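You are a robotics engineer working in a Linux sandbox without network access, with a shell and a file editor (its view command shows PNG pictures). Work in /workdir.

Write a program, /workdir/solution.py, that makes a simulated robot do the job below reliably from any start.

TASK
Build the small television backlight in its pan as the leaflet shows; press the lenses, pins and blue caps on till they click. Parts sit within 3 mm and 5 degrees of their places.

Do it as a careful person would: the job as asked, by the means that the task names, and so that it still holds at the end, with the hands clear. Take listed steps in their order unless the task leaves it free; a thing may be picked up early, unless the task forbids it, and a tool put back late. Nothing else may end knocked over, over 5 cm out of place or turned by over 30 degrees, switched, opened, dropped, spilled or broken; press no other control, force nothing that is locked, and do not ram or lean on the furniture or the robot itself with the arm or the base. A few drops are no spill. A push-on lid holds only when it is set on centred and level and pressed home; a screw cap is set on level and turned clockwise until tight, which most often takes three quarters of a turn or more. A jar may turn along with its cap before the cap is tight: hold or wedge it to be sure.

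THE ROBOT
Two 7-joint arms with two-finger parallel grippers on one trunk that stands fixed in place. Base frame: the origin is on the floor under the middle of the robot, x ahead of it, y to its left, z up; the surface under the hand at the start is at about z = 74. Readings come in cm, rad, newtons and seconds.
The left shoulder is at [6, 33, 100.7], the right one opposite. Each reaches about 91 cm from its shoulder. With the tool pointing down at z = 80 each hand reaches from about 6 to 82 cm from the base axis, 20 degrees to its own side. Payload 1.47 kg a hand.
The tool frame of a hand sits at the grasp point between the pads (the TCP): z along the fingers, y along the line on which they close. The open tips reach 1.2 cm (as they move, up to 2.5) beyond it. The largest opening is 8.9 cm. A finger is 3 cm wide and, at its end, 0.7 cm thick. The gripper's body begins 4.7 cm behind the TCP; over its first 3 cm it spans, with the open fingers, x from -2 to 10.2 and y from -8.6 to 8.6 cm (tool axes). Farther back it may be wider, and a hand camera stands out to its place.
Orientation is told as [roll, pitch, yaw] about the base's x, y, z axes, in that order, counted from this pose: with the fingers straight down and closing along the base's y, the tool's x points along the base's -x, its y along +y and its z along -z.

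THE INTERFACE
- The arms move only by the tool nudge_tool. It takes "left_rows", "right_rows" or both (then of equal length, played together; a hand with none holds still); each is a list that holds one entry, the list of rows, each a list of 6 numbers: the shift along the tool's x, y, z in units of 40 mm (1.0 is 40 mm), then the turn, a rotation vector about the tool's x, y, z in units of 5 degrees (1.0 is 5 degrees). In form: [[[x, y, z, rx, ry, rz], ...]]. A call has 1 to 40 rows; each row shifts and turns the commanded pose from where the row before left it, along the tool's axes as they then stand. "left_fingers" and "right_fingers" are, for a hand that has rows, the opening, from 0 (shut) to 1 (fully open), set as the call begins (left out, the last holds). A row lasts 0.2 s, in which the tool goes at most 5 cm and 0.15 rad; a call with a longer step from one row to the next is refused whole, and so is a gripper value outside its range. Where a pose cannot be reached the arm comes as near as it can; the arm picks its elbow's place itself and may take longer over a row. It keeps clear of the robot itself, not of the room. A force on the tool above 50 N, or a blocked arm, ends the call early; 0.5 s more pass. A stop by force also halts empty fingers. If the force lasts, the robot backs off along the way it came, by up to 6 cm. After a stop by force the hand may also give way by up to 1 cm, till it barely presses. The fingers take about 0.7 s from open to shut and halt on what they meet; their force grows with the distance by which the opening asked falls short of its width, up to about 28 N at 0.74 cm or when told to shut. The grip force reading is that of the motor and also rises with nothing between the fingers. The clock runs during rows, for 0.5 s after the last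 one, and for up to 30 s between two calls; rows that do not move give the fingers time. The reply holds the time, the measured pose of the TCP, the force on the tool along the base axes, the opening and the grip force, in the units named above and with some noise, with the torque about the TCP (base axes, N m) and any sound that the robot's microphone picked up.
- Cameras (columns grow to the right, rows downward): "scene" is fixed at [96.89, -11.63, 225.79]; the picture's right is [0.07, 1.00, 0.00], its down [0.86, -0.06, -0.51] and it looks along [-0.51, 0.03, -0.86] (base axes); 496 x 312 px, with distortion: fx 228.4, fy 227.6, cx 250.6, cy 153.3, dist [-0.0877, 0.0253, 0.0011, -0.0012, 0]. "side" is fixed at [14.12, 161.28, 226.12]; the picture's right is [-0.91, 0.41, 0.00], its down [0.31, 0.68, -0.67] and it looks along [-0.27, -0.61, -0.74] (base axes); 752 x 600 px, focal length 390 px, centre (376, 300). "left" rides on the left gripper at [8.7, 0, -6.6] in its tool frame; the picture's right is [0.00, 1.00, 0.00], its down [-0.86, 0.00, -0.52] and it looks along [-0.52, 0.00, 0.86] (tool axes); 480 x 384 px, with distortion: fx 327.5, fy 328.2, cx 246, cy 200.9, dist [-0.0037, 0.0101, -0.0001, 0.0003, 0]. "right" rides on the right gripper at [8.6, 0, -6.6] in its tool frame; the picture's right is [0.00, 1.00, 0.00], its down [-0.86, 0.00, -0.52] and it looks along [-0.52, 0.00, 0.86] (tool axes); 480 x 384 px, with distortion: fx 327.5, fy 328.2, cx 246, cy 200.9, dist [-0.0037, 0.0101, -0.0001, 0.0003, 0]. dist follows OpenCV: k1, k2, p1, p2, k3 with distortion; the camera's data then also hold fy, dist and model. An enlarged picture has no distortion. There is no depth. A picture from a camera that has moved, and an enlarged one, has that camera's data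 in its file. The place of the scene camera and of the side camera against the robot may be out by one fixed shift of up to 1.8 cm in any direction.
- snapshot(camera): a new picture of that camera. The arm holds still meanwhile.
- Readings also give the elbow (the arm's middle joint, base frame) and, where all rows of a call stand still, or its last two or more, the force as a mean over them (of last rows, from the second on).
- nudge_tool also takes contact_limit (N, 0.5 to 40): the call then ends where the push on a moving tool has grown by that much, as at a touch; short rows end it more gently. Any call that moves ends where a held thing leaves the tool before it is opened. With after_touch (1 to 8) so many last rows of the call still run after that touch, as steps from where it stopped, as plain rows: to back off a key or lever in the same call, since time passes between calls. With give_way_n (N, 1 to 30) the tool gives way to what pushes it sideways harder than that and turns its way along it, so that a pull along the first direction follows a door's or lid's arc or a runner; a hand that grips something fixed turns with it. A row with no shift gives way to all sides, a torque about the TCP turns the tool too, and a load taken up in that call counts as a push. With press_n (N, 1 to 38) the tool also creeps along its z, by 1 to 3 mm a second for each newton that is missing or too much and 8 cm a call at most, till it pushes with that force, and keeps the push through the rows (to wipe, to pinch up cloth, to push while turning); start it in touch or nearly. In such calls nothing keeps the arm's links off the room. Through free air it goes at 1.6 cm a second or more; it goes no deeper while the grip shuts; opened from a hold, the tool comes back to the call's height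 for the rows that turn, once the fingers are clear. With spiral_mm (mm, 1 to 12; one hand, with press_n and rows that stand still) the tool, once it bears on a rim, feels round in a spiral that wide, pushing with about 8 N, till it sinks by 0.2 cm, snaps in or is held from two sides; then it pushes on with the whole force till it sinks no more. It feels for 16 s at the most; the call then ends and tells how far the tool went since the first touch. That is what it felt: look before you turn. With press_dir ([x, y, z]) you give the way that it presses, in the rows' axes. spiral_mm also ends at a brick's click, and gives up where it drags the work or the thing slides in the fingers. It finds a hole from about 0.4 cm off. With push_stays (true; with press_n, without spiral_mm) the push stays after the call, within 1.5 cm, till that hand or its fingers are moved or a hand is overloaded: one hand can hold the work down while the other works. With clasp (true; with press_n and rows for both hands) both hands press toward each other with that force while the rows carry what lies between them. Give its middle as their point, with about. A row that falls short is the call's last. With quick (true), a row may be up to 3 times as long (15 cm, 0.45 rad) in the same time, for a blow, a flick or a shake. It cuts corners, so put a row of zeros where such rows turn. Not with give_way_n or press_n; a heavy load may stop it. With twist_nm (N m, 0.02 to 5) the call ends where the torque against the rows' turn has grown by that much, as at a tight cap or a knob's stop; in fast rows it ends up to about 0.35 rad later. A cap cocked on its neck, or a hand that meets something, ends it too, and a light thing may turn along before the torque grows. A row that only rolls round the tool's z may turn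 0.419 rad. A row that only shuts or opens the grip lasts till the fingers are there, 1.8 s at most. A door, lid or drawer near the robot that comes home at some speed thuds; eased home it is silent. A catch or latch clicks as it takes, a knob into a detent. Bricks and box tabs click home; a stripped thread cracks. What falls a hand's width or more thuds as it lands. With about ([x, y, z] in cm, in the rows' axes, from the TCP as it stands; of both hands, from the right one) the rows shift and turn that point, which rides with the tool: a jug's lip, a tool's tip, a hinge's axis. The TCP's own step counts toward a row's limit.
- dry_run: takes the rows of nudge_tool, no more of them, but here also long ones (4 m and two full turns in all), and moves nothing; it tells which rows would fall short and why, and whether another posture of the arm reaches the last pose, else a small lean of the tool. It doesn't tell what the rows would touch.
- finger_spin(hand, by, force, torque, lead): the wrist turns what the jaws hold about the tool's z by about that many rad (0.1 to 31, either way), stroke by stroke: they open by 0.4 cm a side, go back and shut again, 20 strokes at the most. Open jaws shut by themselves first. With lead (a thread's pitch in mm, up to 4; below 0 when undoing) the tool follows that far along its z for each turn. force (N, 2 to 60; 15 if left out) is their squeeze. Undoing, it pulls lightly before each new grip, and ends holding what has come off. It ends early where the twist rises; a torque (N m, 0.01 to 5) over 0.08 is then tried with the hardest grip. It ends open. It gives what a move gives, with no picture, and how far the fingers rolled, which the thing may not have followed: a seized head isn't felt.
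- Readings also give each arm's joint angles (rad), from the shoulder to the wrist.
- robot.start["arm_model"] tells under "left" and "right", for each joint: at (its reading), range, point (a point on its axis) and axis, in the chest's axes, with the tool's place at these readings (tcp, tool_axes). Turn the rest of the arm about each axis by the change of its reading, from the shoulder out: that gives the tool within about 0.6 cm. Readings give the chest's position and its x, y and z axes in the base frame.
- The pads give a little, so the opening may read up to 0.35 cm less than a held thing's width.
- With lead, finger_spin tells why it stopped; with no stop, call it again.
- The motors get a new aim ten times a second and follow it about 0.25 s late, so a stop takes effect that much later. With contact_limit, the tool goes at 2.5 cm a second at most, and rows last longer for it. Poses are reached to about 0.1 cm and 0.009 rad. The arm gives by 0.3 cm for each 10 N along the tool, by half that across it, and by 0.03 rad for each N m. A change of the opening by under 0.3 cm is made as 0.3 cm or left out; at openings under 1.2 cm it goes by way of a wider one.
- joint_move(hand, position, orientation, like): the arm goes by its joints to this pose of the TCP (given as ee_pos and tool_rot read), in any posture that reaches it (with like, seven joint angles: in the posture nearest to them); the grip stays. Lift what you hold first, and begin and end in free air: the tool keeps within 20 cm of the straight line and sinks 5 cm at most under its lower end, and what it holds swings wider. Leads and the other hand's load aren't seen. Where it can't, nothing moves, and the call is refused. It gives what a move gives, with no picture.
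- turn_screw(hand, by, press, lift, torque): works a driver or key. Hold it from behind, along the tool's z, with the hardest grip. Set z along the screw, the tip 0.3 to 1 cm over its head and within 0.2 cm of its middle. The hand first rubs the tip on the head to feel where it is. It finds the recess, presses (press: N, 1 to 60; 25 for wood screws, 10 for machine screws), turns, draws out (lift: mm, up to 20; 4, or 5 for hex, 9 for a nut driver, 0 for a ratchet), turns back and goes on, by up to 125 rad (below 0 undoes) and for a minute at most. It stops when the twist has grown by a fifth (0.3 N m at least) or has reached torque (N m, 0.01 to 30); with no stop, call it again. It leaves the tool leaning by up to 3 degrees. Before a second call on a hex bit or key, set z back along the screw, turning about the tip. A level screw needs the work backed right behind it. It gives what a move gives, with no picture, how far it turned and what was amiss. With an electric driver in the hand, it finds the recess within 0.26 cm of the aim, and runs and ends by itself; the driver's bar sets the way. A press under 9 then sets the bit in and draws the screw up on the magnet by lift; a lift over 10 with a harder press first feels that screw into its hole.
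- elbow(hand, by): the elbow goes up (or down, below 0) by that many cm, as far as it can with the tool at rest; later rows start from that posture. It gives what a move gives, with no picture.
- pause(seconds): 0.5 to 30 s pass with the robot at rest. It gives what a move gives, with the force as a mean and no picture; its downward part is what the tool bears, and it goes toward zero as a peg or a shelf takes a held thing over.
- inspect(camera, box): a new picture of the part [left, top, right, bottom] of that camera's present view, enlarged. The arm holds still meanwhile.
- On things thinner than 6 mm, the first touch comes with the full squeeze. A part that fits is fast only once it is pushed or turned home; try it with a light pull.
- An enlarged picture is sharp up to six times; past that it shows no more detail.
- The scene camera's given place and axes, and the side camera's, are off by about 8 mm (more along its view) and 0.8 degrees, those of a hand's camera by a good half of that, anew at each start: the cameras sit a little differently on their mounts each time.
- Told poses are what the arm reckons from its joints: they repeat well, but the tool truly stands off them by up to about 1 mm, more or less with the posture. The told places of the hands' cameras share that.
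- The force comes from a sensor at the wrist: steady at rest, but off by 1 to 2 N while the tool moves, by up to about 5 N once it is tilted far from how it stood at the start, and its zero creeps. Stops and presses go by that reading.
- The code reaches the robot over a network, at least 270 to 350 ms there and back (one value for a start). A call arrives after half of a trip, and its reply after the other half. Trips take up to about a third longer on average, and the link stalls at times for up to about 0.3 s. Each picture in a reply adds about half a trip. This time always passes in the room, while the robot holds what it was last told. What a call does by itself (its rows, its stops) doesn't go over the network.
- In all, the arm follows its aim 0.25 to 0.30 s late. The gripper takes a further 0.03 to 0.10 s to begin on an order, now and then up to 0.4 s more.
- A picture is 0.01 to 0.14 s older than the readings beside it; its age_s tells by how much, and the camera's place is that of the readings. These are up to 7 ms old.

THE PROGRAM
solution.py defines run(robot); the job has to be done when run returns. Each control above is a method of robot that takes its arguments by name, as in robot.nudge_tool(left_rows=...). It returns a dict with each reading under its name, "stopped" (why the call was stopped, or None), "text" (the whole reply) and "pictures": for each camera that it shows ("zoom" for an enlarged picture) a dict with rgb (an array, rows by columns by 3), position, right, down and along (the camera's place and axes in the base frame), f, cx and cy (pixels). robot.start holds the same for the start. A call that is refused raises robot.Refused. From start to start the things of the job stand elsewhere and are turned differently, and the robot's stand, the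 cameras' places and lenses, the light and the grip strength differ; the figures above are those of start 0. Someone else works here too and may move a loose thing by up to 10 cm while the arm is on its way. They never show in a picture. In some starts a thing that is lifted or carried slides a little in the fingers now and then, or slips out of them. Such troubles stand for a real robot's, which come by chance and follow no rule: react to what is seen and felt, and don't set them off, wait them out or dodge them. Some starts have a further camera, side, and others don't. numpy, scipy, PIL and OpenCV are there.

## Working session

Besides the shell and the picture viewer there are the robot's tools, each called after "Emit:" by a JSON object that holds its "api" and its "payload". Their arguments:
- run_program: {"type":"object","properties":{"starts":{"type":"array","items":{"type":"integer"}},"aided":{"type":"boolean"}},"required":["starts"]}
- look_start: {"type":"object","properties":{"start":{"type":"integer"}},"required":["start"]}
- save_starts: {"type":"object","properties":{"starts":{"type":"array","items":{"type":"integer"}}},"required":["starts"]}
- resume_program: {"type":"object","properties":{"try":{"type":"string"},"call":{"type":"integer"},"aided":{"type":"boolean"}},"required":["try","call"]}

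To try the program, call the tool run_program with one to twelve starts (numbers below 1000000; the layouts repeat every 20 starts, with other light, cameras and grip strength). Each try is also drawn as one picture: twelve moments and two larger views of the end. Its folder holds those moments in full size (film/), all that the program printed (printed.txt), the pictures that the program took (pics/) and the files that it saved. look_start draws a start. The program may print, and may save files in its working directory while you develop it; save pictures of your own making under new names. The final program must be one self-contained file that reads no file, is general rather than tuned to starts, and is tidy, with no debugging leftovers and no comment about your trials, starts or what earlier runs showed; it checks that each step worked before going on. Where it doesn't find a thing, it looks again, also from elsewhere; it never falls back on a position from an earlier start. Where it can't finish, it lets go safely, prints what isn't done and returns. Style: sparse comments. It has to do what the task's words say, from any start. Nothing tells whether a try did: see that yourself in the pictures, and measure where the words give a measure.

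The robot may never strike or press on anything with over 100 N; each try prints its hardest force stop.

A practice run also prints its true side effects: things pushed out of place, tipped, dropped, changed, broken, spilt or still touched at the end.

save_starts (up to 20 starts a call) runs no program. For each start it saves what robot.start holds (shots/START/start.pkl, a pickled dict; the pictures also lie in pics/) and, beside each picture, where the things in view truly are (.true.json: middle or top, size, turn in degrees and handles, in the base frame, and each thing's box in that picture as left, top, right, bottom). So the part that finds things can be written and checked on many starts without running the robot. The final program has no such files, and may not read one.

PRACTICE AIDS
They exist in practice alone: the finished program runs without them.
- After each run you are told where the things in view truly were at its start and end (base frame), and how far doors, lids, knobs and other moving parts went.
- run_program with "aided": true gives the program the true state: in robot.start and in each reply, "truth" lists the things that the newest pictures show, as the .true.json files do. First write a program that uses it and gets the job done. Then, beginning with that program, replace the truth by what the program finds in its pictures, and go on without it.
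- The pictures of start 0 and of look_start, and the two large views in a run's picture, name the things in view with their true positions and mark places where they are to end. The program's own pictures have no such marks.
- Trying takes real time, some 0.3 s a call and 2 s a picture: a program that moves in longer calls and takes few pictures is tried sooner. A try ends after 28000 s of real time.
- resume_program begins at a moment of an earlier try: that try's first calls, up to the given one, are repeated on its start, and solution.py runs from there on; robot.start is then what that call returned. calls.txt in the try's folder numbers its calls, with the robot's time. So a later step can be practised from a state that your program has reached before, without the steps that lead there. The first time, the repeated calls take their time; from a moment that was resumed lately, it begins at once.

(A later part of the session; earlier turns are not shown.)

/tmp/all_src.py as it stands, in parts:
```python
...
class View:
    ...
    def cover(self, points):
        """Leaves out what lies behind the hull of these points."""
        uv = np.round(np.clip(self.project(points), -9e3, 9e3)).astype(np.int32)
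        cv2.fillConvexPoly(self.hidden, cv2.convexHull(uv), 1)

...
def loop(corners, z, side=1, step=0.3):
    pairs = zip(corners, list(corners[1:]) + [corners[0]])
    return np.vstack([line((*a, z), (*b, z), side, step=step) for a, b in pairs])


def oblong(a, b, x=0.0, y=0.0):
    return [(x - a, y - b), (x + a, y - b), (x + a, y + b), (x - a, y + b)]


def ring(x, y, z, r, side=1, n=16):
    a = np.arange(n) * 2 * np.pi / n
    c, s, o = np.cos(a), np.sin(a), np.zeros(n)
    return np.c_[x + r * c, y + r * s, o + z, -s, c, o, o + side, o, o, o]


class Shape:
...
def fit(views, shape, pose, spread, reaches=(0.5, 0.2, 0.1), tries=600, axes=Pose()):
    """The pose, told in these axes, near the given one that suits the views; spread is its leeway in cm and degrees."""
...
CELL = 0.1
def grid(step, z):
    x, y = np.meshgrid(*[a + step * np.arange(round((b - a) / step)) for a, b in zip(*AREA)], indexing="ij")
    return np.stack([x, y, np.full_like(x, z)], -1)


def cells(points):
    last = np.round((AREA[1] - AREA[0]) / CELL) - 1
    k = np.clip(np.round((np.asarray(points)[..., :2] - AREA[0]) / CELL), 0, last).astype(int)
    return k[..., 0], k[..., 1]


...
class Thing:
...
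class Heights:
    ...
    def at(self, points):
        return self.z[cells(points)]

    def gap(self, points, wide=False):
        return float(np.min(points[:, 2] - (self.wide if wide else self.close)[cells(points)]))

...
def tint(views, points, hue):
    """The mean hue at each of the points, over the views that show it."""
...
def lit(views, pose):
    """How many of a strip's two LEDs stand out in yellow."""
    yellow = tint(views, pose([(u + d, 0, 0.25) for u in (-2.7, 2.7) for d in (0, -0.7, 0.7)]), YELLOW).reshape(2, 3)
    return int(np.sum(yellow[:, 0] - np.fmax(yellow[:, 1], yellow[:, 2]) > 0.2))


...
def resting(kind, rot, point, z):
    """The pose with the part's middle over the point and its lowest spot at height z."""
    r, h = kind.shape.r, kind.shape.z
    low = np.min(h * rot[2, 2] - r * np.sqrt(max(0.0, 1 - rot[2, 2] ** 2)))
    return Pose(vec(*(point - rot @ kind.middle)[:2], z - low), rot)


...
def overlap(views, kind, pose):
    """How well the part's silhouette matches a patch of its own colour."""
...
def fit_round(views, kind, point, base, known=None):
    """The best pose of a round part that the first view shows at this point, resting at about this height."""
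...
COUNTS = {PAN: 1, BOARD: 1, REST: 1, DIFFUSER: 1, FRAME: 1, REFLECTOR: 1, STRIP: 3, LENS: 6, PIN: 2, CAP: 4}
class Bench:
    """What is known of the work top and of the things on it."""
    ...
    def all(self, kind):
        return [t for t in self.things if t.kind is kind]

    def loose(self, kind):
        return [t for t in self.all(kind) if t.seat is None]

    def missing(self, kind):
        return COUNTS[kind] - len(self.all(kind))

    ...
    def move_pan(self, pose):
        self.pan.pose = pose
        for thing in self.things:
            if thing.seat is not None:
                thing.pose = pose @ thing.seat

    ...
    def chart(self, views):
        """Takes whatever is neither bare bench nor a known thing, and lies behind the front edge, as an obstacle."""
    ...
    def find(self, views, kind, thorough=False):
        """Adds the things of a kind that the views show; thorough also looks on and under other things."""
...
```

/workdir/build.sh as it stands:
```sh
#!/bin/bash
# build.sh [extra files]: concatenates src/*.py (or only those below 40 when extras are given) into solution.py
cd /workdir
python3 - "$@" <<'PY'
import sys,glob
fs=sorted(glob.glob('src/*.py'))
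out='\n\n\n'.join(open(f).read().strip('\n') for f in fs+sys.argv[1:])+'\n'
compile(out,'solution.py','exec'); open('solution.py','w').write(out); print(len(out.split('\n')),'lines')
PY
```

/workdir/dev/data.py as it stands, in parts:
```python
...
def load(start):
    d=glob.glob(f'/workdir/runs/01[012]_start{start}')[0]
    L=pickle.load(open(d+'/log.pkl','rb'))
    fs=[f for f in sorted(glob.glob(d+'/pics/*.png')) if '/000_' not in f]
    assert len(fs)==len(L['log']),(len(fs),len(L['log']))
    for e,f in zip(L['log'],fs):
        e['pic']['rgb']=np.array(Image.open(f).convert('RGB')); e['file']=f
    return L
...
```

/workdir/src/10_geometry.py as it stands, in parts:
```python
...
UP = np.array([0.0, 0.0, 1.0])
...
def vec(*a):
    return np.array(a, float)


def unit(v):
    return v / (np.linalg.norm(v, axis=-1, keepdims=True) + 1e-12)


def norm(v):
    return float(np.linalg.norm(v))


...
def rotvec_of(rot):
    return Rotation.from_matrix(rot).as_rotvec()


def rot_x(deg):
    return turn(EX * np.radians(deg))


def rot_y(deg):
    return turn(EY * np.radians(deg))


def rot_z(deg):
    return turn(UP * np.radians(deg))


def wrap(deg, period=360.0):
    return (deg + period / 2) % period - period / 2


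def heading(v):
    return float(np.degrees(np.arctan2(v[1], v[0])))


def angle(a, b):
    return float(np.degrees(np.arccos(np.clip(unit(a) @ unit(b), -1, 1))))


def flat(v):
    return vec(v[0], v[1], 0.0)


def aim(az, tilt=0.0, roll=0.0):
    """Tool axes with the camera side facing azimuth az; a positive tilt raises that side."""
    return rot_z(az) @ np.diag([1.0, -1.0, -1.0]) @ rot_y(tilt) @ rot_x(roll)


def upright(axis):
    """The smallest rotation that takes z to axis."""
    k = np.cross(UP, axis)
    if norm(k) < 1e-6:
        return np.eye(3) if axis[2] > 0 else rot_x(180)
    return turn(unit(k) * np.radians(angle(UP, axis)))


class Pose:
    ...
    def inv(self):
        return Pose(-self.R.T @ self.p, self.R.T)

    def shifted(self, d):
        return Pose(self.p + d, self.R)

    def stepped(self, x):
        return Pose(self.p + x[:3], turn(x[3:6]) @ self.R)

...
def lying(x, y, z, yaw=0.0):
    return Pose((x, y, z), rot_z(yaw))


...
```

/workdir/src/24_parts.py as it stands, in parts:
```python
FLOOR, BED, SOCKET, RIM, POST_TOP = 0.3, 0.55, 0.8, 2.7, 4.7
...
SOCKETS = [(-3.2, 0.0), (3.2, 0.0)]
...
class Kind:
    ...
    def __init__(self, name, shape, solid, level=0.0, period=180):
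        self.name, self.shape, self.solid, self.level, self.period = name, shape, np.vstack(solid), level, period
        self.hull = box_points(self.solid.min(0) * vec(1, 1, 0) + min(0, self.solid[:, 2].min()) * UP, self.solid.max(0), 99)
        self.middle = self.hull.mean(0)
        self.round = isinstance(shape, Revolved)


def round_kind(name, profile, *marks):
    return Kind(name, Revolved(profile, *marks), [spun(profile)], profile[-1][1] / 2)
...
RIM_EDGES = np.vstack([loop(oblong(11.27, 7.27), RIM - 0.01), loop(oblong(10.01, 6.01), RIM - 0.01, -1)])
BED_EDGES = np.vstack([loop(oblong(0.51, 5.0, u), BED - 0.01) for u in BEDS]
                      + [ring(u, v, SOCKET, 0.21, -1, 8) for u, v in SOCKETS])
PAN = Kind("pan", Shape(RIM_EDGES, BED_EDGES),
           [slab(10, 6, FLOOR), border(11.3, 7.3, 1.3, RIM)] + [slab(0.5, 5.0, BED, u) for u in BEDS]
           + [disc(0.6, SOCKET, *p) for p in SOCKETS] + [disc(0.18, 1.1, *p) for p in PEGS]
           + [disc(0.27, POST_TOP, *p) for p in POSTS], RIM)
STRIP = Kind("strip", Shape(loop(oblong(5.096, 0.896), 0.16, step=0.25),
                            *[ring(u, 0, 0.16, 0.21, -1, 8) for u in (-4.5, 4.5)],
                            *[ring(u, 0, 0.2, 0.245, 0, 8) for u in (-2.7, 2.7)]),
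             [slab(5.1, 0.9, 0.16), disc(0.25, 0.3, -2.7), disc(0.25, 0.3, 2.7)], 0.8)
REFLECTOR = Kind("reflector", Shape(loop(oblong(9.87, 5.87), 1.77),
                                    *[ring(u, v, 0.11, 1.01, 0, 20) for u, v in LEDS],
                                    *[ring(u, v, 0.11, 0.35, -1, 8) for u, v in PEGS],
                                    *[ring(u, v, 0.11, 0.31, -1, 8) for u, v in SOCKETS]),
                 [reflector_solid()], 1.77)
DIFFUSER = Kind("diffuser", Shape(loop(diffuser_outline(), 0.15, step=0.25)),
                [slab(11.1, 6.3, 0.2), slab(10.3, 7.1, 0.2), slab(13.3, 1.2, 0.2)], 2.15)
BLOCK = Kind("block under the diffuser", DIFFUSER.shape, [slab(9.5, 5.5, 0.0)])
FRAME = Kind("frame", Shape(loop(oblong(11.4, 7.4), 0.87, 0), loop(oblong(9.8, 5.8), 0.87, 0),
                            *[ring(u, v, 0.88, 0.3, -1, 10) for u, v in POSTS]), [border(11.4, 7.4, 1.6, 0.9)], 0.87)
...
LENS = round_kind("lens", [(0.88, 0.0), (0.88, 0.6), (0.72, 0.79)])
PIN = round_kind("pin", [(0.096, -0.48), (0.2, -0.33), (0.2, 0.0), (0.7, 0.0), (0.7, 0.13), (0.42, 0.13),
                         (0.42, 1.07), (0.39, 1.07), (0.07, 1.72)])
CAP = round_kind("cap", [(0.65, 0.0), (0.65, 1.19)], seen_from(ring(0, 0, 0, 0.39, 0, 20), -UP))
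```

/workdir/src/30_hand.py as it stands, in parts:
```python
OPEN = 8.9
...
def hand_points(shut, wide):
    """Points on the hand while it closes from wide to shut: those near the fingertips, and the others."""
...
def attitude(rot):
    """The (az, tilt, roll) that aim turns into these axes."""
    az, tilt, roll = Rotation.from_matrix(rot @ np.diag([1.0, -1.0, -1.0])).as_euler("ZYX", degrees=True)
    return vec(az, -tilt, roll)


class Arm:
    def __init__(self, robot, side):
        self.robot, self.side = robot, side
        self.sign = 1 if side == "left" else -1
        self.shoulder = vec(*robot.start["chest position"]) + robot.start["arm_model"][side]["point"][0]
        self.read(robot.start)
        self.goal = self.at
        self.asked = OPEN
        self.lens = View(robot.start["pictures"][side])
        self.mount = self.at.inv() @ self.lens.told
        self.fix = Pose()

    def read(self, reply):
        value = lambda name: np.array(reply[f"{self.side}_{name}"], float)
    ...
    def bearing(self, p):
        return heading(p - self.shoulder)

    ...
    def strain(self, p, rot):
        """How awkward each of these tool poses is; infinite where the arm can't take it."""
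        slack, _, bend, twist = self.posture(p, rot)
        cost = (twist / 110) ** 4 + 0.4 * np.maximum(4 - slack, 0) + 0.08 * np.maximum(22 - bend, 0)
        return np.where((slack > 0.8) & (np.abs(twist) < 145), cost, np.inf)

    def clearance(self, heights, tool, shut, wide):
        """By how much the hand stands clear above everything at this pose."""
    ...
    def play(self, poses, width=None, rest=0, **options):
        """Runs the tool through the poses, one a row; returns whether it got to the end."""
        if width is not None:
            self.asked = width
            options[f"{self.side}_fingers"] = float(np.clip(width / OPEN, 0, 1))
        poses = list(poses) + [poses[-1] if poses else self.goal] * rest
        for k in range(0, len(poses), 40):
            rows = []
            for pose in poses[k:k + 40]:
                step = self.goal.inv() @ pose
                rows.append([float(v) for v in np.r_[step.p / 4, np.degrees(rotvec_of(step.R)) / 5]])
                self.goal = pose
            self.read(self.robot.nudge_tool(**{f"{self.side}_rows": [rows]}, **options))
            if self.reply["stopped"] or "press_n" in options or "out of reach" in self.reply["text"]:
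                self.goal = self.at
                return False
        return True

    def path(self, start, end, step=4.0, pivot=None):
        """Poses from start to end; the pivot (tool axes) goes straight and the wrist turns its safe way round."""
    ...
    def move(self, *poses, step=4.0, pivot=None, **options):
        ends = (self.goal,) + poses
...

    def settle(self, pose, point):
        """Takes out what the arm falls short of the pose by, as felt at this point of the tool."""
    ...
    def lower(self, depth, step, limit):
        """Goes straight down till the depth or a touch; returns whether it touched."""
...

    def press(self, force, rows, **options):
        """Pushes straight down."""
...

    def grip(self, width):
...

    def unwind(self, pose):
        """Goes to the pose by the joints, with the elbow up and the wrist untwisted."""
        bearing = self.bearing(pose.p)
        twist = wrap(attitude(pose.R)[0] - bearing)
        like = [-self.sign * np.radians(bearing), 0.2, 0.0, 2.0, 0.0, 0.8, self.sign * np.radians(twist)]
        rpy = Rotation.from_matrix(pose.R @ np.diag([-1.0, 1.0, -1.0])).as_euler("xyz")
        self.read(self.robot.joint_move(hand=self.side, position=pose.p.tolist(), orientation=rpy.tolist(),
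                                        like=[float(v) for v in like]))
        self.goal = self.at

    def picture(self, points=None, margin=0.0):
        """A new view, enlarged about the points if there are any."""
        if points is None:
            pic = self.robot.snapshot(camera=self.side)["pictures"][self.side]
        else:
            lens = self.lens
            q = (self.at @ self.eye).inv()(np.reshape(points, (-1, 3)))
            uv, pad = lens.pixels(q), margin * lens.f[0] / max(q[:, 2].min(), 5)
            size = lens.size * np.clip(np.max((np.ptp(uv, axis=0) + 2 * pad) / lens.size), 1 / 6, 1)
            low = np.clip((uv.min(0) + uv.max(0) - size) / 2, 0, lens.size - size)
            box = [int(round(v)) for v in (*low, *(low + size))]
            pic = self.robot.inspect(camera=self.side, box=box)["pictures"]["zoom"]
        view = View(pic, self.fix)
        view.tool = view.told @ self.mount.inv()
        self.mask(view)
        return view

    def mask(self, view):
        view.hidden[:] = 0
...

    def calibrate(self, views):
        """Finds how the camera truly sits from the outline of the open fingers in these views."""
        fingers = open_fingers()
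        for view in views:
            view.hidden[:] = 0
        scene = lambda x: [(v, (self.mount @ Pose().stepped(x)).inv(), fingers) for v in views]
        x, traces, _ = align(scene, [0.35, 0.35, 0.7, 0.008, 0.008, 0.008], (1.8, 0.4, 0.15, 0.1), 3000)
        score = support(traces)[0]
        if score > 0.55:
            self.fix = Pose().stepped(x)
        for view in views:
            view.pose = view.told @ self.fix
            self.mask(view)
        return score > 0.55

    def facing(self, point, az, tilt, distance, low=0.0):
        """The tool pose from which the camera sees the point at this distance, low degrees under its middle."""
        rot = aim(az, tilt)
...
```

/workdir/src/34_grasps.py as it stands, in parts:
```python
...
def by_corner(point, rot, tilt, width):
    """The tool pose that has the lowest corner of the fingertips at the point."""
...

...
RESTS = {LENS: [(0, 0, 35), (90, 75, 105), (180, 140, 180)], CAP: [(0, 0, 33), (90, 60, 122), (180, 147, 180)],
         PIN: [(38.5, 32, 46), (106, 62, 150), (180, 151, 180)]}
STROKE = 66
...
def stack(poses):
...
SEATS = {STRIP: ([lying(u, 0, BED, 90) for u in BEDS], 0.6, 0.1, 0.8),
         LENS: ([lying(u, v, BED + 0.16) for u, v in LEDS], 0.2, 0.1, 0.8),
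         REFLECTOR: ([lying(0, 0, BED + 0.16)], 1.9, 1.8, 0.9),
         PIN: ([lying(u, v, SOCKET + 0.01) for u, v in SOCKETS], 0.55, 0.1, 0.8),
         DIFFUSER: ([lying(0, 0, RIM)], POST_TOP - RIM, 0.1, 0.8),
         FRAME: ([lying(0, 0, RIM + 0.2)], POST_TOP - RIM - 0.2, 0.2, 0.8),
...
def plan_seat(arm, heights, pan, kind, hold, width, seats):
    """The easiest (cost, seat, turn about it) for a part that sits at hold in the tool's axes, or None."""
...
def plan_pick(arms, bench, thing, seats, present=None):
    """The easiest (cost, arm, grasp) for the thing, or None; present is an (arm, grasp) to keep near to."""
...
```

```bash
cd /workdir; (python3 dev/t_plan.py $(seq 22 30) > /tmp/a.txt 2>&1 &  python3 dev/t_plan.py $(seq 31 39) > /tmp/b.txt 2>&1; wait); cat /tmp/a.txt /tmp/b.txt
```

```text
== 22
    strip  [l 7.1 fit @54,-15 lean2 az-33 t26 r2] [NONE @80,-9 lean1 h176]
    pin  [r 18.0 shift @48,1 lean113 az-10 t25 r0]
    cap  [l 19.1 shift @72,14 lean87 az-109 t7 r0] [NONE @86,15 lean3 h-172]   6.2
== 23
    strip  [NONE @60,-29 lean0 h81]
    pin  [r 18.1 shift @49,14 lean88 az-3 t25 r0]   6.1
== 24
    strip  [NONE @53,-24 lean3 h109]
    pin  [l 21.7 shift @84,-1 lean106 az-39 t45 r0] [r 18.1 shift @48,6 lean109 az47 t15 r0]
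    diffuser  [r 5.1 fit @81,-37 lean0 az91 t0 r-10]   7.2
== 25
    strip  [NONE @47,-32 lean0 h99]
    pin  [l 19.2 shift @50,2 lean106 az-132 t15 r0]   6.3
== 26
    pin  [l 18.2 shift @67,-12 lean108 az-78 t25 r-0] [r 14.1 turn @65,-11 lean105 az-113 t-0 r0]   4.9
== 27
    pin  [l 13.3 turn @71,2 lean107 az-168 t-0 r0]
    cap  [l 11.2 turn @50,-8 lean179 az-168 t-0 r0] [l 9.7 turn @62,-4 lean89 az-4 t-0 r0]   5.2
== 28
    strip  [l 11.5 fit @63,-17 lean27 az-137 t20 r26]
    pin  [l 12.4 turn @71,12 lean106 az-99 t-0 r0] [l 15.6 turn @76,18 lean107 az132 t-0 r0]
    diffuser  [r 7.6 fit @84,-53 lean0 az96 t0 r-20]
    cap  [r 9.5 turn @53,-9 lean177 az24 t-0 r0] [NONE @85,-16 lean1 h-87]   4.9
== 29
    strip  [NONE @57,-41 lean5 h-70]
    pin  [l 21.2 shift @66,0 lean106 az-53 t7 r0]   4.5
== 30
    reflector  [r 5.5 fit @78,24 lean1 az-40 t1 r26]
    pin  [l 17.9 shift @76,5 lean107 az0 t25 r0] [l 18.1 shift @50,13 lean106 az-16 t15 r-0]   2.0
== 31
    pin  [r 18.4 shift @81,-5 lean108 az15 t35 r0]   6.6
== 32
    strip  [r 7.0 fit @56,-26 lean0 az15 t15 r0]
    reflector  [l 7.5 fit @86,22 lean0 az94 t13 r-27]
    cap  [NONE @73,3 lean4 h128]   3.8
== 33
    pin  [l 17.7 shift @72,22 lean113 az-1 t25 r0]
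    diffuser  [r 5.4 fit @80,-45 lean0 az86 t15 r-10]
    cap  [NONE @87,-7 lean2 h160]   5.2
== 34
    strip  [r 7.7 fit @51,-52 lean3 az-36 t45 r-4]   5.3
== 35
    pin  [r 17.9 shift @69,10 lean107 az36 t25 r0]   4.8
== 36
    strip  [NONE @64,7 lean0 h156]   6.4
== 37   4.9
== 38
    strip  [l 5.4 fit @48,-22 lean1 az-11 t15 r1]
    reflector  [r 6.7 fit @75,9 lean1 az95 t13 r-27]
    pin  [l 18.4 shift @48,31 lean107 az0 t35 r0]   4.0
== 39
    pin  [r 11.7 turn @41,-12 lean108 az159 t-0 r0]   3.9
```

```bash
cd /workdir; cat > src/40_moves.py <<'E'
class Setback(Exception):
    """A step didn't work; the part is taken up afresh."""


SWEEPS = [[(76, 30), (50, 30), (50, 6), (76, 6), (76, -12), (50, -12), (50, -34), (76, -34), (76, -56), (50, -56)],
          [(82, 42), (62, 42), (44, 42), (44, 18), (63, 18), (84, 18), (83, -3), (63, -3), (44, -3), (44, -24),
           (63, -24), (84, -24), (84, -45), (63, -45), (44, -45), (55, -66), (76, -66)]]


class Crew:
    """The two arms over the bench: getting about and looking."""

    def __init__(self, robot):
        self.robot = robot
        self.arms = [Arm(robot, "left"), Arm(robot, "right")]
        self.bench = Bench(74.0)
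        self.busy = None

    def nearest(self, point):
        return min(self.arms, key=lambda arm: norm(flat(point - arm.shoulder)))

    def rest_pose(self, arm):
        return Pose((44, 47 * arm.sign, self.bench.table + 24), aim(0, 25))

    def park(self):
        arm, self.busy = self.busy, None
        if arm:
            self.travel(arm, self.rest_pose(arm))
            self.busy = None

    def travel(self, arm, goal, width=None):
        """Takes the hand and its load up, across and down, clear of everything."""
        if self.busy is not arm:
            self.park()
        self.busy = arm
        heights = self.bench.heights(arm.load)
        wide = max(arm.width, width or 0)
        gaps = []
        for pose in [arm.goal] + arm.path(arm.goal, goal, 2.0):
            near, far = hand_points(round(wide, 1), round(wide, 1))
            gaps += [heights.gap(pose(near[::3]), True), heights.gap(pose(far), True)]
            if arm.load:
                gaps.append(heights.gap((pose @ arm.hold)(arm.load.kind.underside), True))
        lift = max(0.0, 1.6 - min(gaps)) * UP
        if wide > arm.width + 3 and gaps[0] < 4:
            arm.move(arm.goal.shifted(lift + 2 * UP), step=2.0)
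        rise = arm.path(arm.goal, arm.goal.shifted(lift), 1.5) + [arm.goal.shifted(lift)] if lift[2] > 0.2 else []
        arm.play(rise + arm.path(arm.goal.shifted(lift), goal.shifted(lift), 3.0 if arm.load else 4.5), width=width)
        if not arm.is_at(goal.shifted(lift)):
            self.recover(arm, goal)
        if arm.goal.p[2] > goal.p[2] + 0.01:
            arm.move(goal, step=1.5)
        arm.check_load()

    def recover(self, arm, goal):
        arm.check_load()
        high = lambda pose: pose.shifted(max(0.0, self.bench.table + 19 - pose.p[2]) * UP)
        arm.move(high(arm.at), step=2.0)
        for target in (high(goal), self.rest_pose(arm)):
            try:
                arm.unwind(target)
                break
            except self.robot.Refused:
                continue
        arm.move(goal.shifted(max(0.0, self.bench.table + 12 - goal.p[2]) * UP), step=3.0)
        if not arm.is_at(arm.wanted):
            raise Setback("the arm can't get there")

    def overview(self, places):
        """A view from above of each place."""
        views = {arm: [] for arm in self.arms}
        for x, y in places:
            point = vec(x, y, self.bench.table)
            arm = self.nearest(point)
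            tries = [arm.facing(point, az, tilt, 32) for az, tilt in ((0, 31), (arm.bearing(point), 38), (arm.bearing(point), 50))]
            pose = next((p for p, cost in zip(tries, arm.strain(*stack(tries))) if cost < 1.5), tries[-1])
            try:
                self.travel(arm, pose, OPEN)
            except Setback:
                pass
            views[arm].append(arm.picture())
        for arm, own in views.items():
            if own and not arm.calibrated:
                arm.calibrate(own[:4])
        return [view for own in views.values() for view in own]

    def survey(self):
        for arm in self.arms:
            arm.unwind(self.rest_pose(arm))
        bench, views = self.bench, []
        for sweep in SWEEPS:
            views += self.overview(sweep)
            for kind in COUNTS:
                if kind is LENS:
                    bench.chart(views)
                bench.find(views, kind)
            if not any(bench.missing(kind) for kind in (PAN, STRIP, REFLECTOR, DIFFUSER, FRAME)):
                break
        bench.chart(views)

    def search(self, kind, about=None):
        """Looks for parts of this kind, first about a point and then all over the bench."""
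        bench, views, known = self.bench, [], len(self.bench.all(kind))
        nearby = [] if about is None else [[(np.clip(about[0] + dx, 44, 84), about[1] + dy) for dx, dy in ((-5, 6), (5, 0), (-5, -6))]]
        for sweep in nearby + SWEEPS:
            fresh = self.overview(sweep)
            views = fresh if len(views) < 5 else views + fresh
            bench.chart(fresh)
            bench.find(views, kind, True)
            if len(bench.all(kind)) > known:
                return
E
cat > src/42_measure.py <<'E'
def has_hole(views, pose):
    """Whether the end of a cap that shows best is its open one, and which end that is (0 or 1)."""
    ends = [(view, end) for view in views for end in (0, 1)]
    view, end = max(ends, key=lambda e: (2 * e[1] - 1) * pose.axis @ unit(e[0].pose.p - pose.p))
    inner, outer = [tint([view], pose(ring(0, 0, 1.19 * end, r)[:, :3]), vec(0.2, 0.4, 0.4)) for r in (0.17, 0.52)]
    return np.nanmedian(outer) - np.nanmean(inner) > 0.15, end


def remeasure(thing, heights):
    """The thing's pose in its close views, or None if it isn't where it was."""
    kind, views, pose = thing.kind, thing.views, thing.pose
    if kind.round:
        base = float(np.median(heights.at(pose(kind.solid[::9]))))
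        if kind is LENS and angle(pose.axis, UP) < 10 and len(views) == 1:
            base = float(heights.at(pose.p))
            found = fit(views, kind.shape, Pose(flat(pose.p) + base * UP), (0.3, 0.3, 0.02, 0, 0, 0), (0.5, 0.2, 0.1))
            return found if found.score > 0.3 and overlap(views, kind, found) > 0.5 else None
        found = fit_round(views, kind, thing.middle, base, pose)
        lean = min(RESTS[kind], key=lambda rest: abs(rest[0] - angle(found.axis, UP)))[0]
        rested = resting(kind, rot_z(heading(found.axis)) @ rot_y(lean), found(kind.middle), base)
        rested = fit(views, kind.shape, rested, (0.1, 0.1, 0.04, 0, 0, 5), (0.2, 0.1), 120)
        rested.score = np.sqrt(rested.score * overlap(views, kind, rested))
        print("      round", round(found.score, 2), round(angle(found.axis, UP)), round(rested.score, 2), found(kind.middle), rested(kind.middle))  # DEV
        found = rested if rested.score > found.score - 0.04 else found
        if found.score < 0.5:
            return None
        if kind is CAP:
            hole, end = has_hole(views, found)
            if hole == bool(end):
                return found @ Pose(1.19 * UP, rot_x(180))
        return found
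    if kind is STRIP:
        starts = [pose] + [Pose(pose.p + dz * UP, aim_strip(pose) @ rot_x(roll)) for dz in (-0.6, 0, 0.6) for roll in (-25, 0, 25)]
        found = max((fit(views, kind.shape, start, (0.3, 0.3, 0.3, 7, 7, 2), (0.6, 0.3, 0.15, 0.08), 300) for start in starts),
                    key=lambda f: f.score)
        print("      strip", round(found.score, 2), lit(views, found), found.p, angle(found.axis, UP))  # DEV
        return found if found.score > 0.55 - 0.15 * lit(views, found) else None
    found = fit(views, kind.shape, pose, (0.5, 0.5, 0.1, 0.5, 0.5, 2), (1.0, 0.4, 0.15, 0.1))
    print("      large", round(found.score, 2), found.p, angle(found.axis, UP))  # DEV
    return found if found.score > 0.45 else None


def aim_strip(pose):
    """The strip's axes without its roll about its length."""
    along = pose.R[:, 0]
    return rot_z(heading(along)) @ rot_y(angle(along, UP) - 90)


def landmarks(bench):
    """The edges by which the pan is placed, as far as it is built."""
    fitted = lambda kind: [t for t in bench.all(kind) if t.seat is not None]
    if fitted(FRAME):
        return Shape(moved(FRAME.shape.rows, fitted(FRAME)[0].seat))
    if fitted(DIFFUSER):
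        return Shape(loop(oblong(11.27, 7.27), RIM), moved(DIFFUSER.shape.rows, fitted(DIFFUSER)[0].seat))
    if fitted(REFLECTOR):
        return Shape(loop(oblong(11.27, 7.27), RIM), *[ring(u, v, SOCKET, 0.21, -1, 16) for u, v in SOCKETS])
    covered = [t.seat.p[0] for t in fitted(STRIP)]
    return Shape(RIM_EDGES, BED_EDGES[[all(abs(u - c) > 1.2 for c in covered) for u in BED_EDGES[:, 0]]])


def moved(rows, pose):
    return np.c_[pose(rows[:, :3]), rows[:, 3:6] @ pose.R.T, rows[:, 6], rows[:, 7:] @ pose.R.T]


def measure_hold(view, kind, hold):
    """How the part sits in the hand."""
    spread = (0.2, 0.04, 0.2, 1, 5, 1) if kind.round else (0.3, 0.15, 0.3, 5, 5, 3) if kind is STRIP else (0.3, 0.3, 0.2, 2, 2, 1.5)
    return fit([view], kind.shape, hold, spread, (0.5, 0.25, 0.12, 0.07), axes=view.tool)
E
cat > src/44_job.py <<'E'
HOVER = 3.5
STEPS = (STRIP, LENS, REFLECTOR, PIN, DIFFUSER, FRAME, CAP)


class Job(Crew):
    def free_seats(self, kind):
        taken = [t.seat.p for t in self.bench.all(kind) if t.seat is not None]
        return [seat for seat in SEATS[kind][0] if all(norm(flat(seat.p - p)) > 1 for p in taken)]

    def install(self, kind):
        """Fits all the parts of a kind; returns whether they are in."""
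        bench, last = self.bench, None
        for _ in range(5 + 5 * COUNTS[kind]):
            if not self.free_seats(kind):
                break
            if not bench.loose(kind):
                self.search(kind, last)
                if not bench.loose(kind):
                    break
            thing = min(bench.loose(kind), key=lambda t: t.tries - 0.5 * t.pose.p[2] + 0.002 * norm(t.pose.p - bench.pan.pose.p))
            try:
                self.deliver(self.pick(thing), thing)
            except Setback as setback:
                print(f"{kind.name}: {setback}")
                thing.tries += 1
                last = thing.middle
            self.checkpoint()  # DEV
        return not self.free_seats(kind)

    def examine(self, arm, thing, hover, width):
        """Looks at the thing on the way to the hover pose and from it."""
        kind, poses = thing.kind, [hover]
        if not thing.views and kind in (STRIP, PIN, CAP) or kind is LENS and thing.tries:
            aside = unit(flat(hover.R[:, 1])) * np.sign(hover.R[:, 1] @ (arm.shoulder - hover.p))
            poses.insert(0, hover.shifted(5.5 * aside + 2 * UP))
        for pose in poses:
            self.travel(arm, pose, width)
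            thing.views = thing.views[-2:] + [arm.picture(thing.pose(kind.hull), 1.3)]
        found = remeasure(thing, self.bench.heights(thing))
        if found is None:
            self.bench.things.remove(thing)
            raise Setback("it isn't where it was seen")
        thing.pose = found

    def pick(self, thing):
        """Looks closely at the thing and takes it; returns the arm that has it."""
        seats = self.free_seats(thing.kind)
        plan, thing.views = plan_pick(self.arms, self.bench, thing, seats), []
        for _ in range(4):
            if plan:
                arm, tool, width = plan[1], thing.pose @ plan[2].pose, plan[2].wide
            else:
                arm, width = self.nearest(thing.middle), 4.0
                tool = by_corner(thing.middle + 2 * UP, aim(arm.bearing(thing.middle), 40), 40, width)
            self.examine(arm, thing, tool.shifted(HOVER * UP), width)
            plan = plan_pick(self.arms, self.bench, thing, seats, (arm, tool))
            if not plan:
                raise Setback("there is no room for the fingers")
            step = tool.inv() @ thing.pose @ plan[2].pose
            if plan[1] is arm and norm(step.p) < 3.2 and norm(rotvec_of(step.R)) < 0.45:
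                break
        _, arm, grasp = plan
        tool = thing.pose @ grasp.pose
        print("   pick", thing.kind.name, arm.side, grasp.use, round(plan[0], 1), tool.p, attitude(tool.R))  # DEV
        self.travel(arm, tool.shifted(HOVER * UP), grasp.wide)
        tips = vec(0, 0, 2.5)
        above = tool.shifted(0.7 * UP)
        if not arm.lower(HOVER - 0.7, 0.5, 4.0):
            arm.settle(above, tips)
            arm.lower(arm.at(tips)[2] - tool(tips)[2], 0.09, 2.0)
        short = arm.at(tips)[2] - tool(tips)[2]
        thing.missed.append(tool)
        if short < grasp.give + 0.25:
            arm.grip(0)
        print("      short %.2f width %.2f" % (short, arm.width), arm.force, arm.joints)  # DEV
        if abs(arm.width - grasp.width) > 0.45 + 0.5 * (grasp.use == "shift") * (arm.width > grasp.width) or arm.asked:
            arm.grip(grasp.wide)
            arm.move(arm.goal.shifted(HOVER * UP), step=1.0)
            raise Setback("the fingers didn't close on it")
        arm.take(thing, arm.at.inv() @ thing.pose, grasp)
        arm.move(arm.goal.shifted(2.0 * UP), step=0.5)
        return arm

    def deliver(self, arm, thing):
        """Fits what the arm holds, or sets it down where it can be taken better."""
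        kind, bench = thing.kind, self.bench
        seats = self.free_seats(kind)
        plan = lambda: plan_seat(arm, bench.heights(thing), bench.pan.pose, kind, arm.hold, arm.width, seats)
        if arm.grasp.use != "fit" or not plan():
            arm.hold = self.feel(arm, arm.picture((arm.at @ arm.hold)(kind.hull), 1.0))
        if arm.grasp.use != "turn" and (choice := plan()):
            self.insert(arm, thing, *choice[1:])
        else:
            self.set_down(arm, thing)

    def feel(self, arm, view):
        hold = measure_hold(view, arm.load.kind, arm.hold)
        print("      hold %.2f" % hold.score, hold(arm.load.kind.middle) - arm.hold(arm.load.kind.middle), np.degrees(rotvec_of(hold.R @ arm.hold.R.T)))  # DEV
        return hold

    def insert(self, arm, thing, seat, yaw):
        kind, bench = thing.kind, self.bench
        entry, drop, spare = SEATS[kind][1:]
        goal = lambda: bench.pan.pose @ seat @ lying(0, 0, 0, yaw)
        tool = goal() @ arm.hold.inv()
        back = unit(flat(tool.R[:, 1]) if kind in (STRIP, FRAME) else -flat(tool.R[:, 0]))
        back *= np.sign(back @ (arm.shoulder - tool.p)) if kind in (STRIP, FRAME) else 1
        self.travel(arm, tool.shifted((entry + 2.2) * UP + 2.0 * back))
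        held = (arm.at @ arm.hold)(kind.hull)
        view = arm.picture(np.vstack([held, goal()(kind.hull)]), 3.5)
        arm.hold = self.feel(arm, view)
        if kind is not FRAME:
            view.cover((arm.at @ arm.hold)(kind.hull))
        pan = fit([view], landmarks(bench), bench.pan.pose, (0.2, 0.2, 0.03, 0.05, 0.05, 0.5), (0.6, 0.25, 0.1))
        print("      pan %.2f" % pan.score, pan.p - bench.pan.pose.p, pan.yaw - bench.pan.pose.yaw)  # DEV
        bench.move_pan(pan)
        target = goal()
        if kind is LENS:
            strip = min(bench.all(STRIP), key=lambda t: norm(t.pose.p - target.p))
            seen = fit([view], STRIP.shape, strip.pose, (0.1, 0.1, 0.02, 0, 0, 0.7), (0.25, 0.1))
            print("      led %.2f" % seen.score, (seen @ strip.pose.inv() @ target).p - target.p)  # DEV
            target = seen @ strip.pose.inv() @ target
        if kind.round:
            now = arm.goal.R @ arm.hold.R
            target = Pose(target.p, upright(target.axis) @ upright(now[:, 2]).T @ now)
        tool = target @ arm.hold.inv()
        point = arm.hold.p
        above = tool.shifted((entry + 0.3) * UP)
        arm.move(above.shifted(1.0 * UP), above, step=1.0)
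        arm.settle(above, point)
        print("      aim", above(point) - arm.at(point), np.degrees(rotvec_of(above.R @ arm.at.R.T)), attitude(tool.R), arm.joints)  # DEV
        height = lambda: arm.at(point)[2] - target.p[2]
        touched = arm.lower(height() + 0.2, 0.1 if entry < 1 else 0.2, 3.0)
        print("      down", touched, round(height(), 2), arm.force, arm.reply["text"][:0])  # DEV
        if kind.round:
            arm.press(25, 8)
            print("      press", round(height(), 2), arm.force, arm.reply["text"])  # DEV
        arm.release(spare)
        arm.move(arm.goal.shifted(HOVER * UP), step=1.0)
        view = arm.picture(target(kind.hull), 1.5)
        found = fit([view], kind.shape, target, (0.2, 0.2, 0.15, 2, 2, 1), (0.4, 0.2, 0.1))
        print("      seated %.2f" % found.score, found.p - target.p, angle(found.axis, UP), found.yaw - target.yaw)  # DEV
        thing.seat = bench.pan.pose.inv() @ target
        thing.pose = target

    def set_down(self, arm, thing):
        kind, bench = thing.kind, self.bench
        tool = plan_rest(arm, self.nearest(bench.pan.pose.p), bench, thing)
        print("   set down", tool.p, attitude(tool.R), angle((tool @ arm.hold).axis, UP))  # DEV
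        self.travel(arm, tool.shifted(2.0 * UP))
        arm.lower(1.5, 0.4, 4.0) or arm.lower(1.0, 0.06, 1.5)
        print("      down", arm.at.p - tool.p, arm.force, arm.joints)  # DEV
        thing.pose, thing.missed = arm.at @ arm.hold, []
        arm.release(1.0)
        arm.move(arm.goal.shifted(HOVER * UP), step=0.7)


def run(robot):
    job = Job(robot)
    job.survey()
    for kind in STEPS:
        job.install(kind)
    job.park()
E
cat >> src/34_grasps.py <<'E'


def plan_rest(arm, helper, bench, thing):
    """The tool pose at which to set down what the arm holds, so that it lies handy for the helper."""
    kind, hold, heights = thing.kind, arm.hold, bench.heights(thing)
    free = (bench.bare > 0) & (heights.z < bench.table + 0.01)
    room = cv2.distanceTransform(free.astype(np.uint8), cv2.DIST_L2, 5) * CELL
    spots = grid(1.5, 0.0).reshape(-1, 3)
    spots = spots[(room[cells(spots)] > 2.0) & (np.linalg.norm(spots - flat(helper.shoulder), axis=1) < 70)]
    _, tilt, roll = attitude(arm.goal.R)
    stances = [(0.0, tilt, roll)]
    if arm.grasp.use == "turn":
        lean = lambda t: angle(aim(0, t) @ hold.axis, UP)
        stances = [(0.1 * abs(lean(t) - rest), t, 0) for t in range(30, STROKE + 5, 3) for rest, low, high in RESTS[kind]
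                   if low <= lean(t) <= high and rest < lean(tilt) - 25] + [(20.0, tilt, roll)]
    rots = [(cost, aim(az, t, r)) for cost, t, r in stances for az in range(0, 360, 15)]
    p, rot, costs = [], [], []
    for cost, r in rots:
        part = Pose(r @ hold.p, r @ hold.R)
        points = part(kind.solid[::len(kind.solid) // 40 + 1]) - flat(part(kind.middle))
        away = np.degrees(np.arctan2(*(spots - helper.shoulder)[:, 1::-1].T))
        own = cost + 0.25 * np.maximum(np.linalg.norm(spots - flat(helper.shoulder), axis=1) - 57, 0)
        own += 0.02 * np.linalg.norm(spots - flat(arm.goal.p), axis=1)
        least = room[cells(spots[:, None] + points)].min(1)
        own += np.where(least > 0.4, 0.8 * np.maximum(3.5 - least, 0) ** 2, np.inf)
        if kind.round and 20 < angle(part.axis, UP) < 160:
            own += 0.06 * np.maximum(np.abs(wrap(heading(part.axis) - away)) - 80, 0)
        p.append(spots - flat(part(kind.middle)) + (bench.table - part(kind.underside)[:, 2].min()) * UP)
        rot.append(np.broadcast_to(r, (len(spots), 3, 3)))
        costs.append(own)
    p, rot, costs = np.vstack(p), np.vstack(rot), np.concatenate(costs)
    costs += arm.strain(p, rot)
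    for k in np.argsort(costs)[:3000]:
        if np.isfinite(costs[k]) and arm.clearance(heights, Pose(p[k], rot[k]), arm.width, arm.width + 1.2) > -0.3:
            return Pose(p[k], rot[k])
    return thing.pose @ hold.inv()
E
python3 - <<'E'
s=open('/workdir/src/30_hand.py').read()
s=s.replace('''        self.fix = Pose()

    def read''','''        self.fix, self.calibrated = Pose(), False
        self.load = self.hold = self.grasp = self.wanted = None

    def read''')
s=s.replace('''        poses = list(poses) + [poses[-1] if poses else self.goal] * rest
''','''        poses = list(poses) + [poses[-1] if poses else self.goal] * rest
        self.wanted = poses[-1]
''')
s=s.replace('''    def unwind(self''','''    def take(self, thing, hold, grasp):
        self.load, self.hold, self.grasp, self.held_width = thing, hold, grasp, self.width

    def release(self, spare):
        self.load = None
        self.grip(self.width + spare)

    def check_load(self):
        if self.load and self.width < min(self.held_width, self.grasp.width) - 0.45:
            self.load.pose, self.load = self.at @ self.hold, None
            raise Setback("it slipped out of the fingers")

    def is_at(self, pose):
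        return norm(self.at.p - pose.p) < 0.7 and norm(rotvec_of(self.at.R @ pose.R.T)) < 0.05

    def unwind(self''')
s=s.replace('''        if score > 0.55:
            self.fix = Pose().stepped(x)
''','''        if score > 0.55:
            self.fix, self.calibrated = Pose().stepped(x), True
''').replace('''            self.mask(view)
        return score > 0.55
''','''            self.mask(view)
''')
open('/workdir/src/30_hand.py','w').write(s)
s=open('/workdir/src/24_parts.py').read()
s=s.replace('''        self.round = isinstance(shape, Revolved)
''','''        self.round = isinstance(shape, Revolved)
        rows = shape.rows[:, :3]
        self.underside = rows if self.round else np.vstack([rows, self.solid[::max(7, len(self.solid) // 300)]]) * vec(1, 1, 0)
''')
open('/workdir/src/24_parts.py','w').write(s)
E
cat > dev/p_dev.py <<'E'
import pickle, os, time, traceback
np.set_printoptions(precision=2, suppress=True, linewidth=200)
KINDS = {k.name: k for k in list(COUNTS) + [BLOCK]}


class Proxy:
    def __init__(self, robot):
        self._r, self.n, self.start, self.Refused, self.k, self.cams = robot, 0, robot.start, robot.Refused, 0, []

    def __getattr__(self, name):
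        def call(**kw):
            self.n += 1
            r = getattr(self._r, name)(**kw)
            if name in ("snapshot", "inspect"):
                self.k += 1
                print(f"         (pic {self.k} call {self.n})")
            elif r.get("stopped") or "click" in r["text"] or "thud" in r["text"] or "out of reach" in r["text"]:
                print(f"         ({name} {self.n}: {r.get('stopped')} | {[l for l in r['text'].splitlines() if 'click' in l or 'thud' in l or 'reach' in l]})"[:300])
            return r
        return call


P2 = lambda p: None if p is None else (p.p, p.R)
Q2 = lambda t: None if t is None else Pose(*t)


def checkpoint(self):
    b = self.bench
    if any(a.load for a in self.arms):
        return
    state = dict(n=self.robot.n, things=[(t.kind.name, P2(t.pose), P2(t.seat), t.tries, [P2(m) for m in t.missed]) for t in b.things],
                 maps=(b.table, b.bare, b.trodden, b.ground.astype(np.float16)), busy=self.busy and self.busy.side, start=self.start0,
                 arms=[(P2(a.fix), P2(a.goal), P2(a.at), a.width, a.asked, a.joints) for a in self.arms])
    import gzip
    pickle.dump(state, gzip.open(f"state_{self.robot.n}.pkl", "wb", 1))
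    print(f"## checkpoint {self.robot.n} cpu {time.process_time():.0f}", {k.name: len(self.free_seats(k)) for k in STEPS if self.free_seats(k)})


Job.checkpoint = checkpoint
_picture = Arm.picture


def picture(self, *a, **k):
    v = _picture(self, *a, **k)
    self.robot.cams.append((self.robot.k, self.side, P2(v.pose), P2(v.tool), v.f, v.c, v.dist, self.width))
    pickle.dump(self.robot.cams, open("cams.pkl", "wb"))
    return v


Arm.picture = picture


def restore(robot, path):
    import gzip
    s = pickle.load(gzip.open(path, "rb"))
    robot.start, robot.n = s["start"], s["n"]
    job = Job(robot)
    b = job.bench
    b.table, b.bare, b.trodden, ground = s["maps"]
    b.level[:] = b.table
    b.ground = np.where(ground > b.table + 0.2, ground, b.table).astype(np.float32)
    for name, pose, seat, tries, missed in s["things"]:
        t = Thing(KINDS[name], Q2(pose))
        t.seat, t.tries, t.missed = Q2(seat), tries, [Q2(m) for m in missed]
        b.things.append(t)
    for a, (fix, goal, at, a.width, a.asked, a.joints) in zip(job.arms, s["arms"]):
        a.fix, a.goal, a.at, a.calibrated = Q2(fix), Q2(goal), Q2(at), True
        if a.side == s["busy"]:
            job.busy = a
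    job.start0 = s["start"]
    return job


def run(robot):
    robot = Proxy(robot)
    if RESUME:
        job = restore(robot, RESUME)
    else:
        job = Job(robot)
        job.start0 = {k: v for k, v in robot.start.items() if k != "truth"}
        job.start0["pictures"] = {k: robot.start["pictures"][k] for k in ("left", "right")}
        job.survey()
        print([(t.kind.name, t.pose.p.round(1).tolist()) for t in job.bench.things if t.kind in (STRIP, PIN, CAP)], {k.name: job.bench.missing(k) for k in COUNTS if job.bench.missing(k)})
        job.checkpoint()
    for kind in STEPS:
        if kind.name in ONLY or not ONLY:
            job.install(kind)
    job.park()
E
cat > mk.sh <<'E'
#!/bin/bash
# mk.sh "only kinds" [resume state file] : dev build
cd /workdir; echo "ONLY = '$1'; RESUME = '$2'" > /tmp/cfg.py; ./build.sh dev/p_dev.py /tmp/cfg.py ${@:3}
E
chmod +x mk.sh; ./mk.sh "strip lens"
```

```text
1747 lines
```

Emit:
{"api": "run_program", "payload": {"starts": [41]}}

```text
start 41: the program ran to its end; ended at 504 s after 283 calls; force stops 0; side effects: none; picture: runs/015_start41/film.png
truly, at the start (base frame, cm): small backlight pan middle [69.3, -16.1, 76.3], turned 90.0 degrees; short light strip middle [72.3, 14.9, 75.2], turned -35.0 degrees; short light strip middle [61.0, 9.1, 75.5], turned 152.0 degrees; short light strip middle [49.5, -19.4, 75.8], turned -33.0 degrees; small white reflector middle [69.0, 13.1, 74.9], turned 179.0 degrees; small diffuser middle [73.1, -48.8, 76.1], turned -84.0 degrees; black panel frame middle [54.7, -47.7, 74.4], turned -94.0 degrees; round lens middle [48.6, 19.5, 75.8], turned -90.0 degrees; round lens middle [48.6, 15.5, 75.8], turned -90.0 degrees; round lens middle [48.6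, 11.5, 75.8], turned -90.0 degrees; round lens middle [53.6, 19.5, 75.8], turned -90.0 degrees; round lens middle [53.6, 15.5, 75.8], turned -90.0 degrees; round lens middle [53.6, 11.5, 75.8], turned -90.0 degrees; support pin middle [59.9, -1.0, 74.5], turned -132.0 degrees; support pin middle [59.3, 21.5, 74.5], turned 159.0 degrees; blue push cap middle [44.1, -6.6, 74.6], turned 28.0 degrees
truly, at the end (base frame, cm): small backlight pan middle [69.2, -15.7, 76.3], turned 90.0 degrees; short light strip middle [69.1, -9.6, 75.1], turned -93.0 degrees; short light strip middle [69.2, -15.7, 74.9], turned -89.0 degrees; small white reflector middle [69.0, 13.1, 74.9], turned 179.0 degrees; small diffuser middle [73.1, -48.8, 76.1], turned -84.0 degrees; black panel frame middle [54.7, -47.7, 74.4], turned -94.0 degrees; round lens middle [66.5, -15.7, 75.3], turned -144.0 degrees; white tray middle [59.6, 52.5, 75.2], turned -90.0 degrees; silver tuner middle [51.6, -68.1, 74.8], turned -90.0 degrees; black loudspeaker middle [60.6, -67.5, 74.9], turned -92.0 degrees; strip rest middle [50.1, -20.4, 74.8], turned -81.0 degrees; orange lens pack middle [69.6, -67.5, 75.0], turned -95.0 degrees; white spares box inner wall middle [62.1, -78.7, 74.1], turned to 0.0 degrees (shut 90.0, open 0.0); white spares box right front ear middle [51.0, -84.1, 74.1], turned to -0.0 degrees (shut 90.0, open 0.0); peg board middle [51.1, 9.5, 74.8], turned -90.0 degrees
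truly, parts that move: white spares box inner wall turns from 90 (shut) to 0 (open) degrees: 0 at the start, 0 to 0 on the way, 0 at the end; white spares box wall top turns from 90 (shut) to 0 (open) degrees: -0 at the start, -0 to -0 on the way, -0 at the end; white spares box left front ear turns from 90 (shut) to 0 (open) degrees: -0 at the start, -0 to -0 on the way, -0 at the end; white spares box right front ear turns from 90 (shut) to 0 (open) degrees: -0 at the start, -0 to -0 on the way, -0 at the end; white spares box front wall turns from 90 (shut) to 0 (open) degrees: -0 at the start, -0 to -0 on the way, -0 at the end; white spares box right side turns from 90 (shut) to 0 (open) degrees: 0 at the start, 0 to 0 on the way, 0 at the end; white spares box left side turns from 90 (shut) to 0 (open) degrees: 0 at the start, 0 to 0 on the way, 0 at the end
1.01]
right_ee_pos: [65.86, -22.61, 77.58]
right_tool_rot: [0.007, 0.745, -2.609]
right_force: [-5.9, -1.2, 24.1]
right_mean force: [-5.3, -1.66, 20.3]
right_ft_torque: [0.07, 0.24, 0.01]
right_grip_width: 1.75
right_grasp_force: 21.9
right_joint angles: [-0.567, 0.784, 0.759, 2.194, 0.23, -0.326, -0.918]
right_elbow: [27.58, -42.48, 118.81]
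right joints allow a turn about the tool's z of: [5.76, -5.061]
chest position: [-0.06, 0.01, 100.69]
chest axes: [[1.0, 0.0, 0.0007], [0.0, 1.0, -0.0001], [-0.0007, 0.0001, 1.0]]
         (pic 54 call 254)
      seated 0.50 [ 0.11  0.17 -0.46] 1.120316668587781 0.007668006179393672
## checkpoint 254 cpu 24 {'lens': 1, 'reflector': 1, 'pin': 2, 'diffuser': 1, 'frame': 1, 'cap': 4}
         (pic 55 call 260)
   pick lens right fit 2.5 [48.76 19.63 78.43] [48. 25.  0.]
      short -0.13 width 1.75 [0.7 0.3 0.2] [ 0.92  0.71 -0.03  1.76 -0.02  0.24  0.08]
         (pic 56 call 270)
      hold 0.57 [ 0.01 -0.05 -0.1 ] [0.26 1.21 0.12]
      pan 0.85 [0.11 0.04 0.11] -0.11061651157169194
      led 0.42 [ 0.   -0.02 -0.  ]
      aim [ 0.03  0.02 -0.05] [ 0.2   0.1  -0.01] [-5.69 24.18  0.09] [ 0.68  0.65 -0.39  1.93  0.13  0.22  0.38]
         (nudge_tool 275: stopped in row 5 (right hand): the force on the tool changed by as much as was asked; the commanded pose now lies on the row's line, as far along as the tool got | [])
      down True 0.36 [ 0.5 -0.3  0.6] 
      press 0.01 [-9.7 -3.6 23.5] time: 489.9
left_ee_pos: [44.11, 46.86, 98.38]
left_tool_rot: [-0.004, 0.433, 3.136]
left_force: [0.1, -0.4, -0.4]
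left_mean force: [0.24, -0.37, -0.63]
left_ft_torque: [0.06, -0.02, 0.05]
left_grip_width: 2.6
left_grasp_force: 0.1
left_joint angles: [-2.457, 0.911, 2.171, 2.548, -0.843, 0.887, 0.229]
left_elbow: [-7.77, 49.8, 121.01]
right_ee_pos: [66.91, -15.78, 77.57]
right_tool_rot: [-0.005, 0.426, 3.039]
right_force: [-9.7, -3.6, 23.5]
right_mean force: [-8.94, -3.2, 19.5]
right_ft_torque: [-0.08, 0.34, 0.05]
right_grip_width: 1.75
right_grasp_force: 21.5
right_joint angles: [0.667, 0.667, -0.375, 1.925, 0.141, 0.208, 0.379]
right_elbow: [24.4, -20.9, 120.7]
right joints allow a turn about the tool's z of: [3.316, -4.363]
chest position: [-0.06, 0.01, 100.71]
chest axes: [[1.0, 0.0, 0.0007], [0.0, 1.0, 0.0], [-0.0007, 0.0, 1.0]]
heard: snap
         (pic 57 call 279)
      seated 0.59 [0.06 0.03 0.12] 0.640078015580233 0.003069366230455728
## checkpoint 279 cpu 24 {'reflector': 1, 'pin': 2, 'diffuser': 1, 'frame': 1, 'cap': 4}
```

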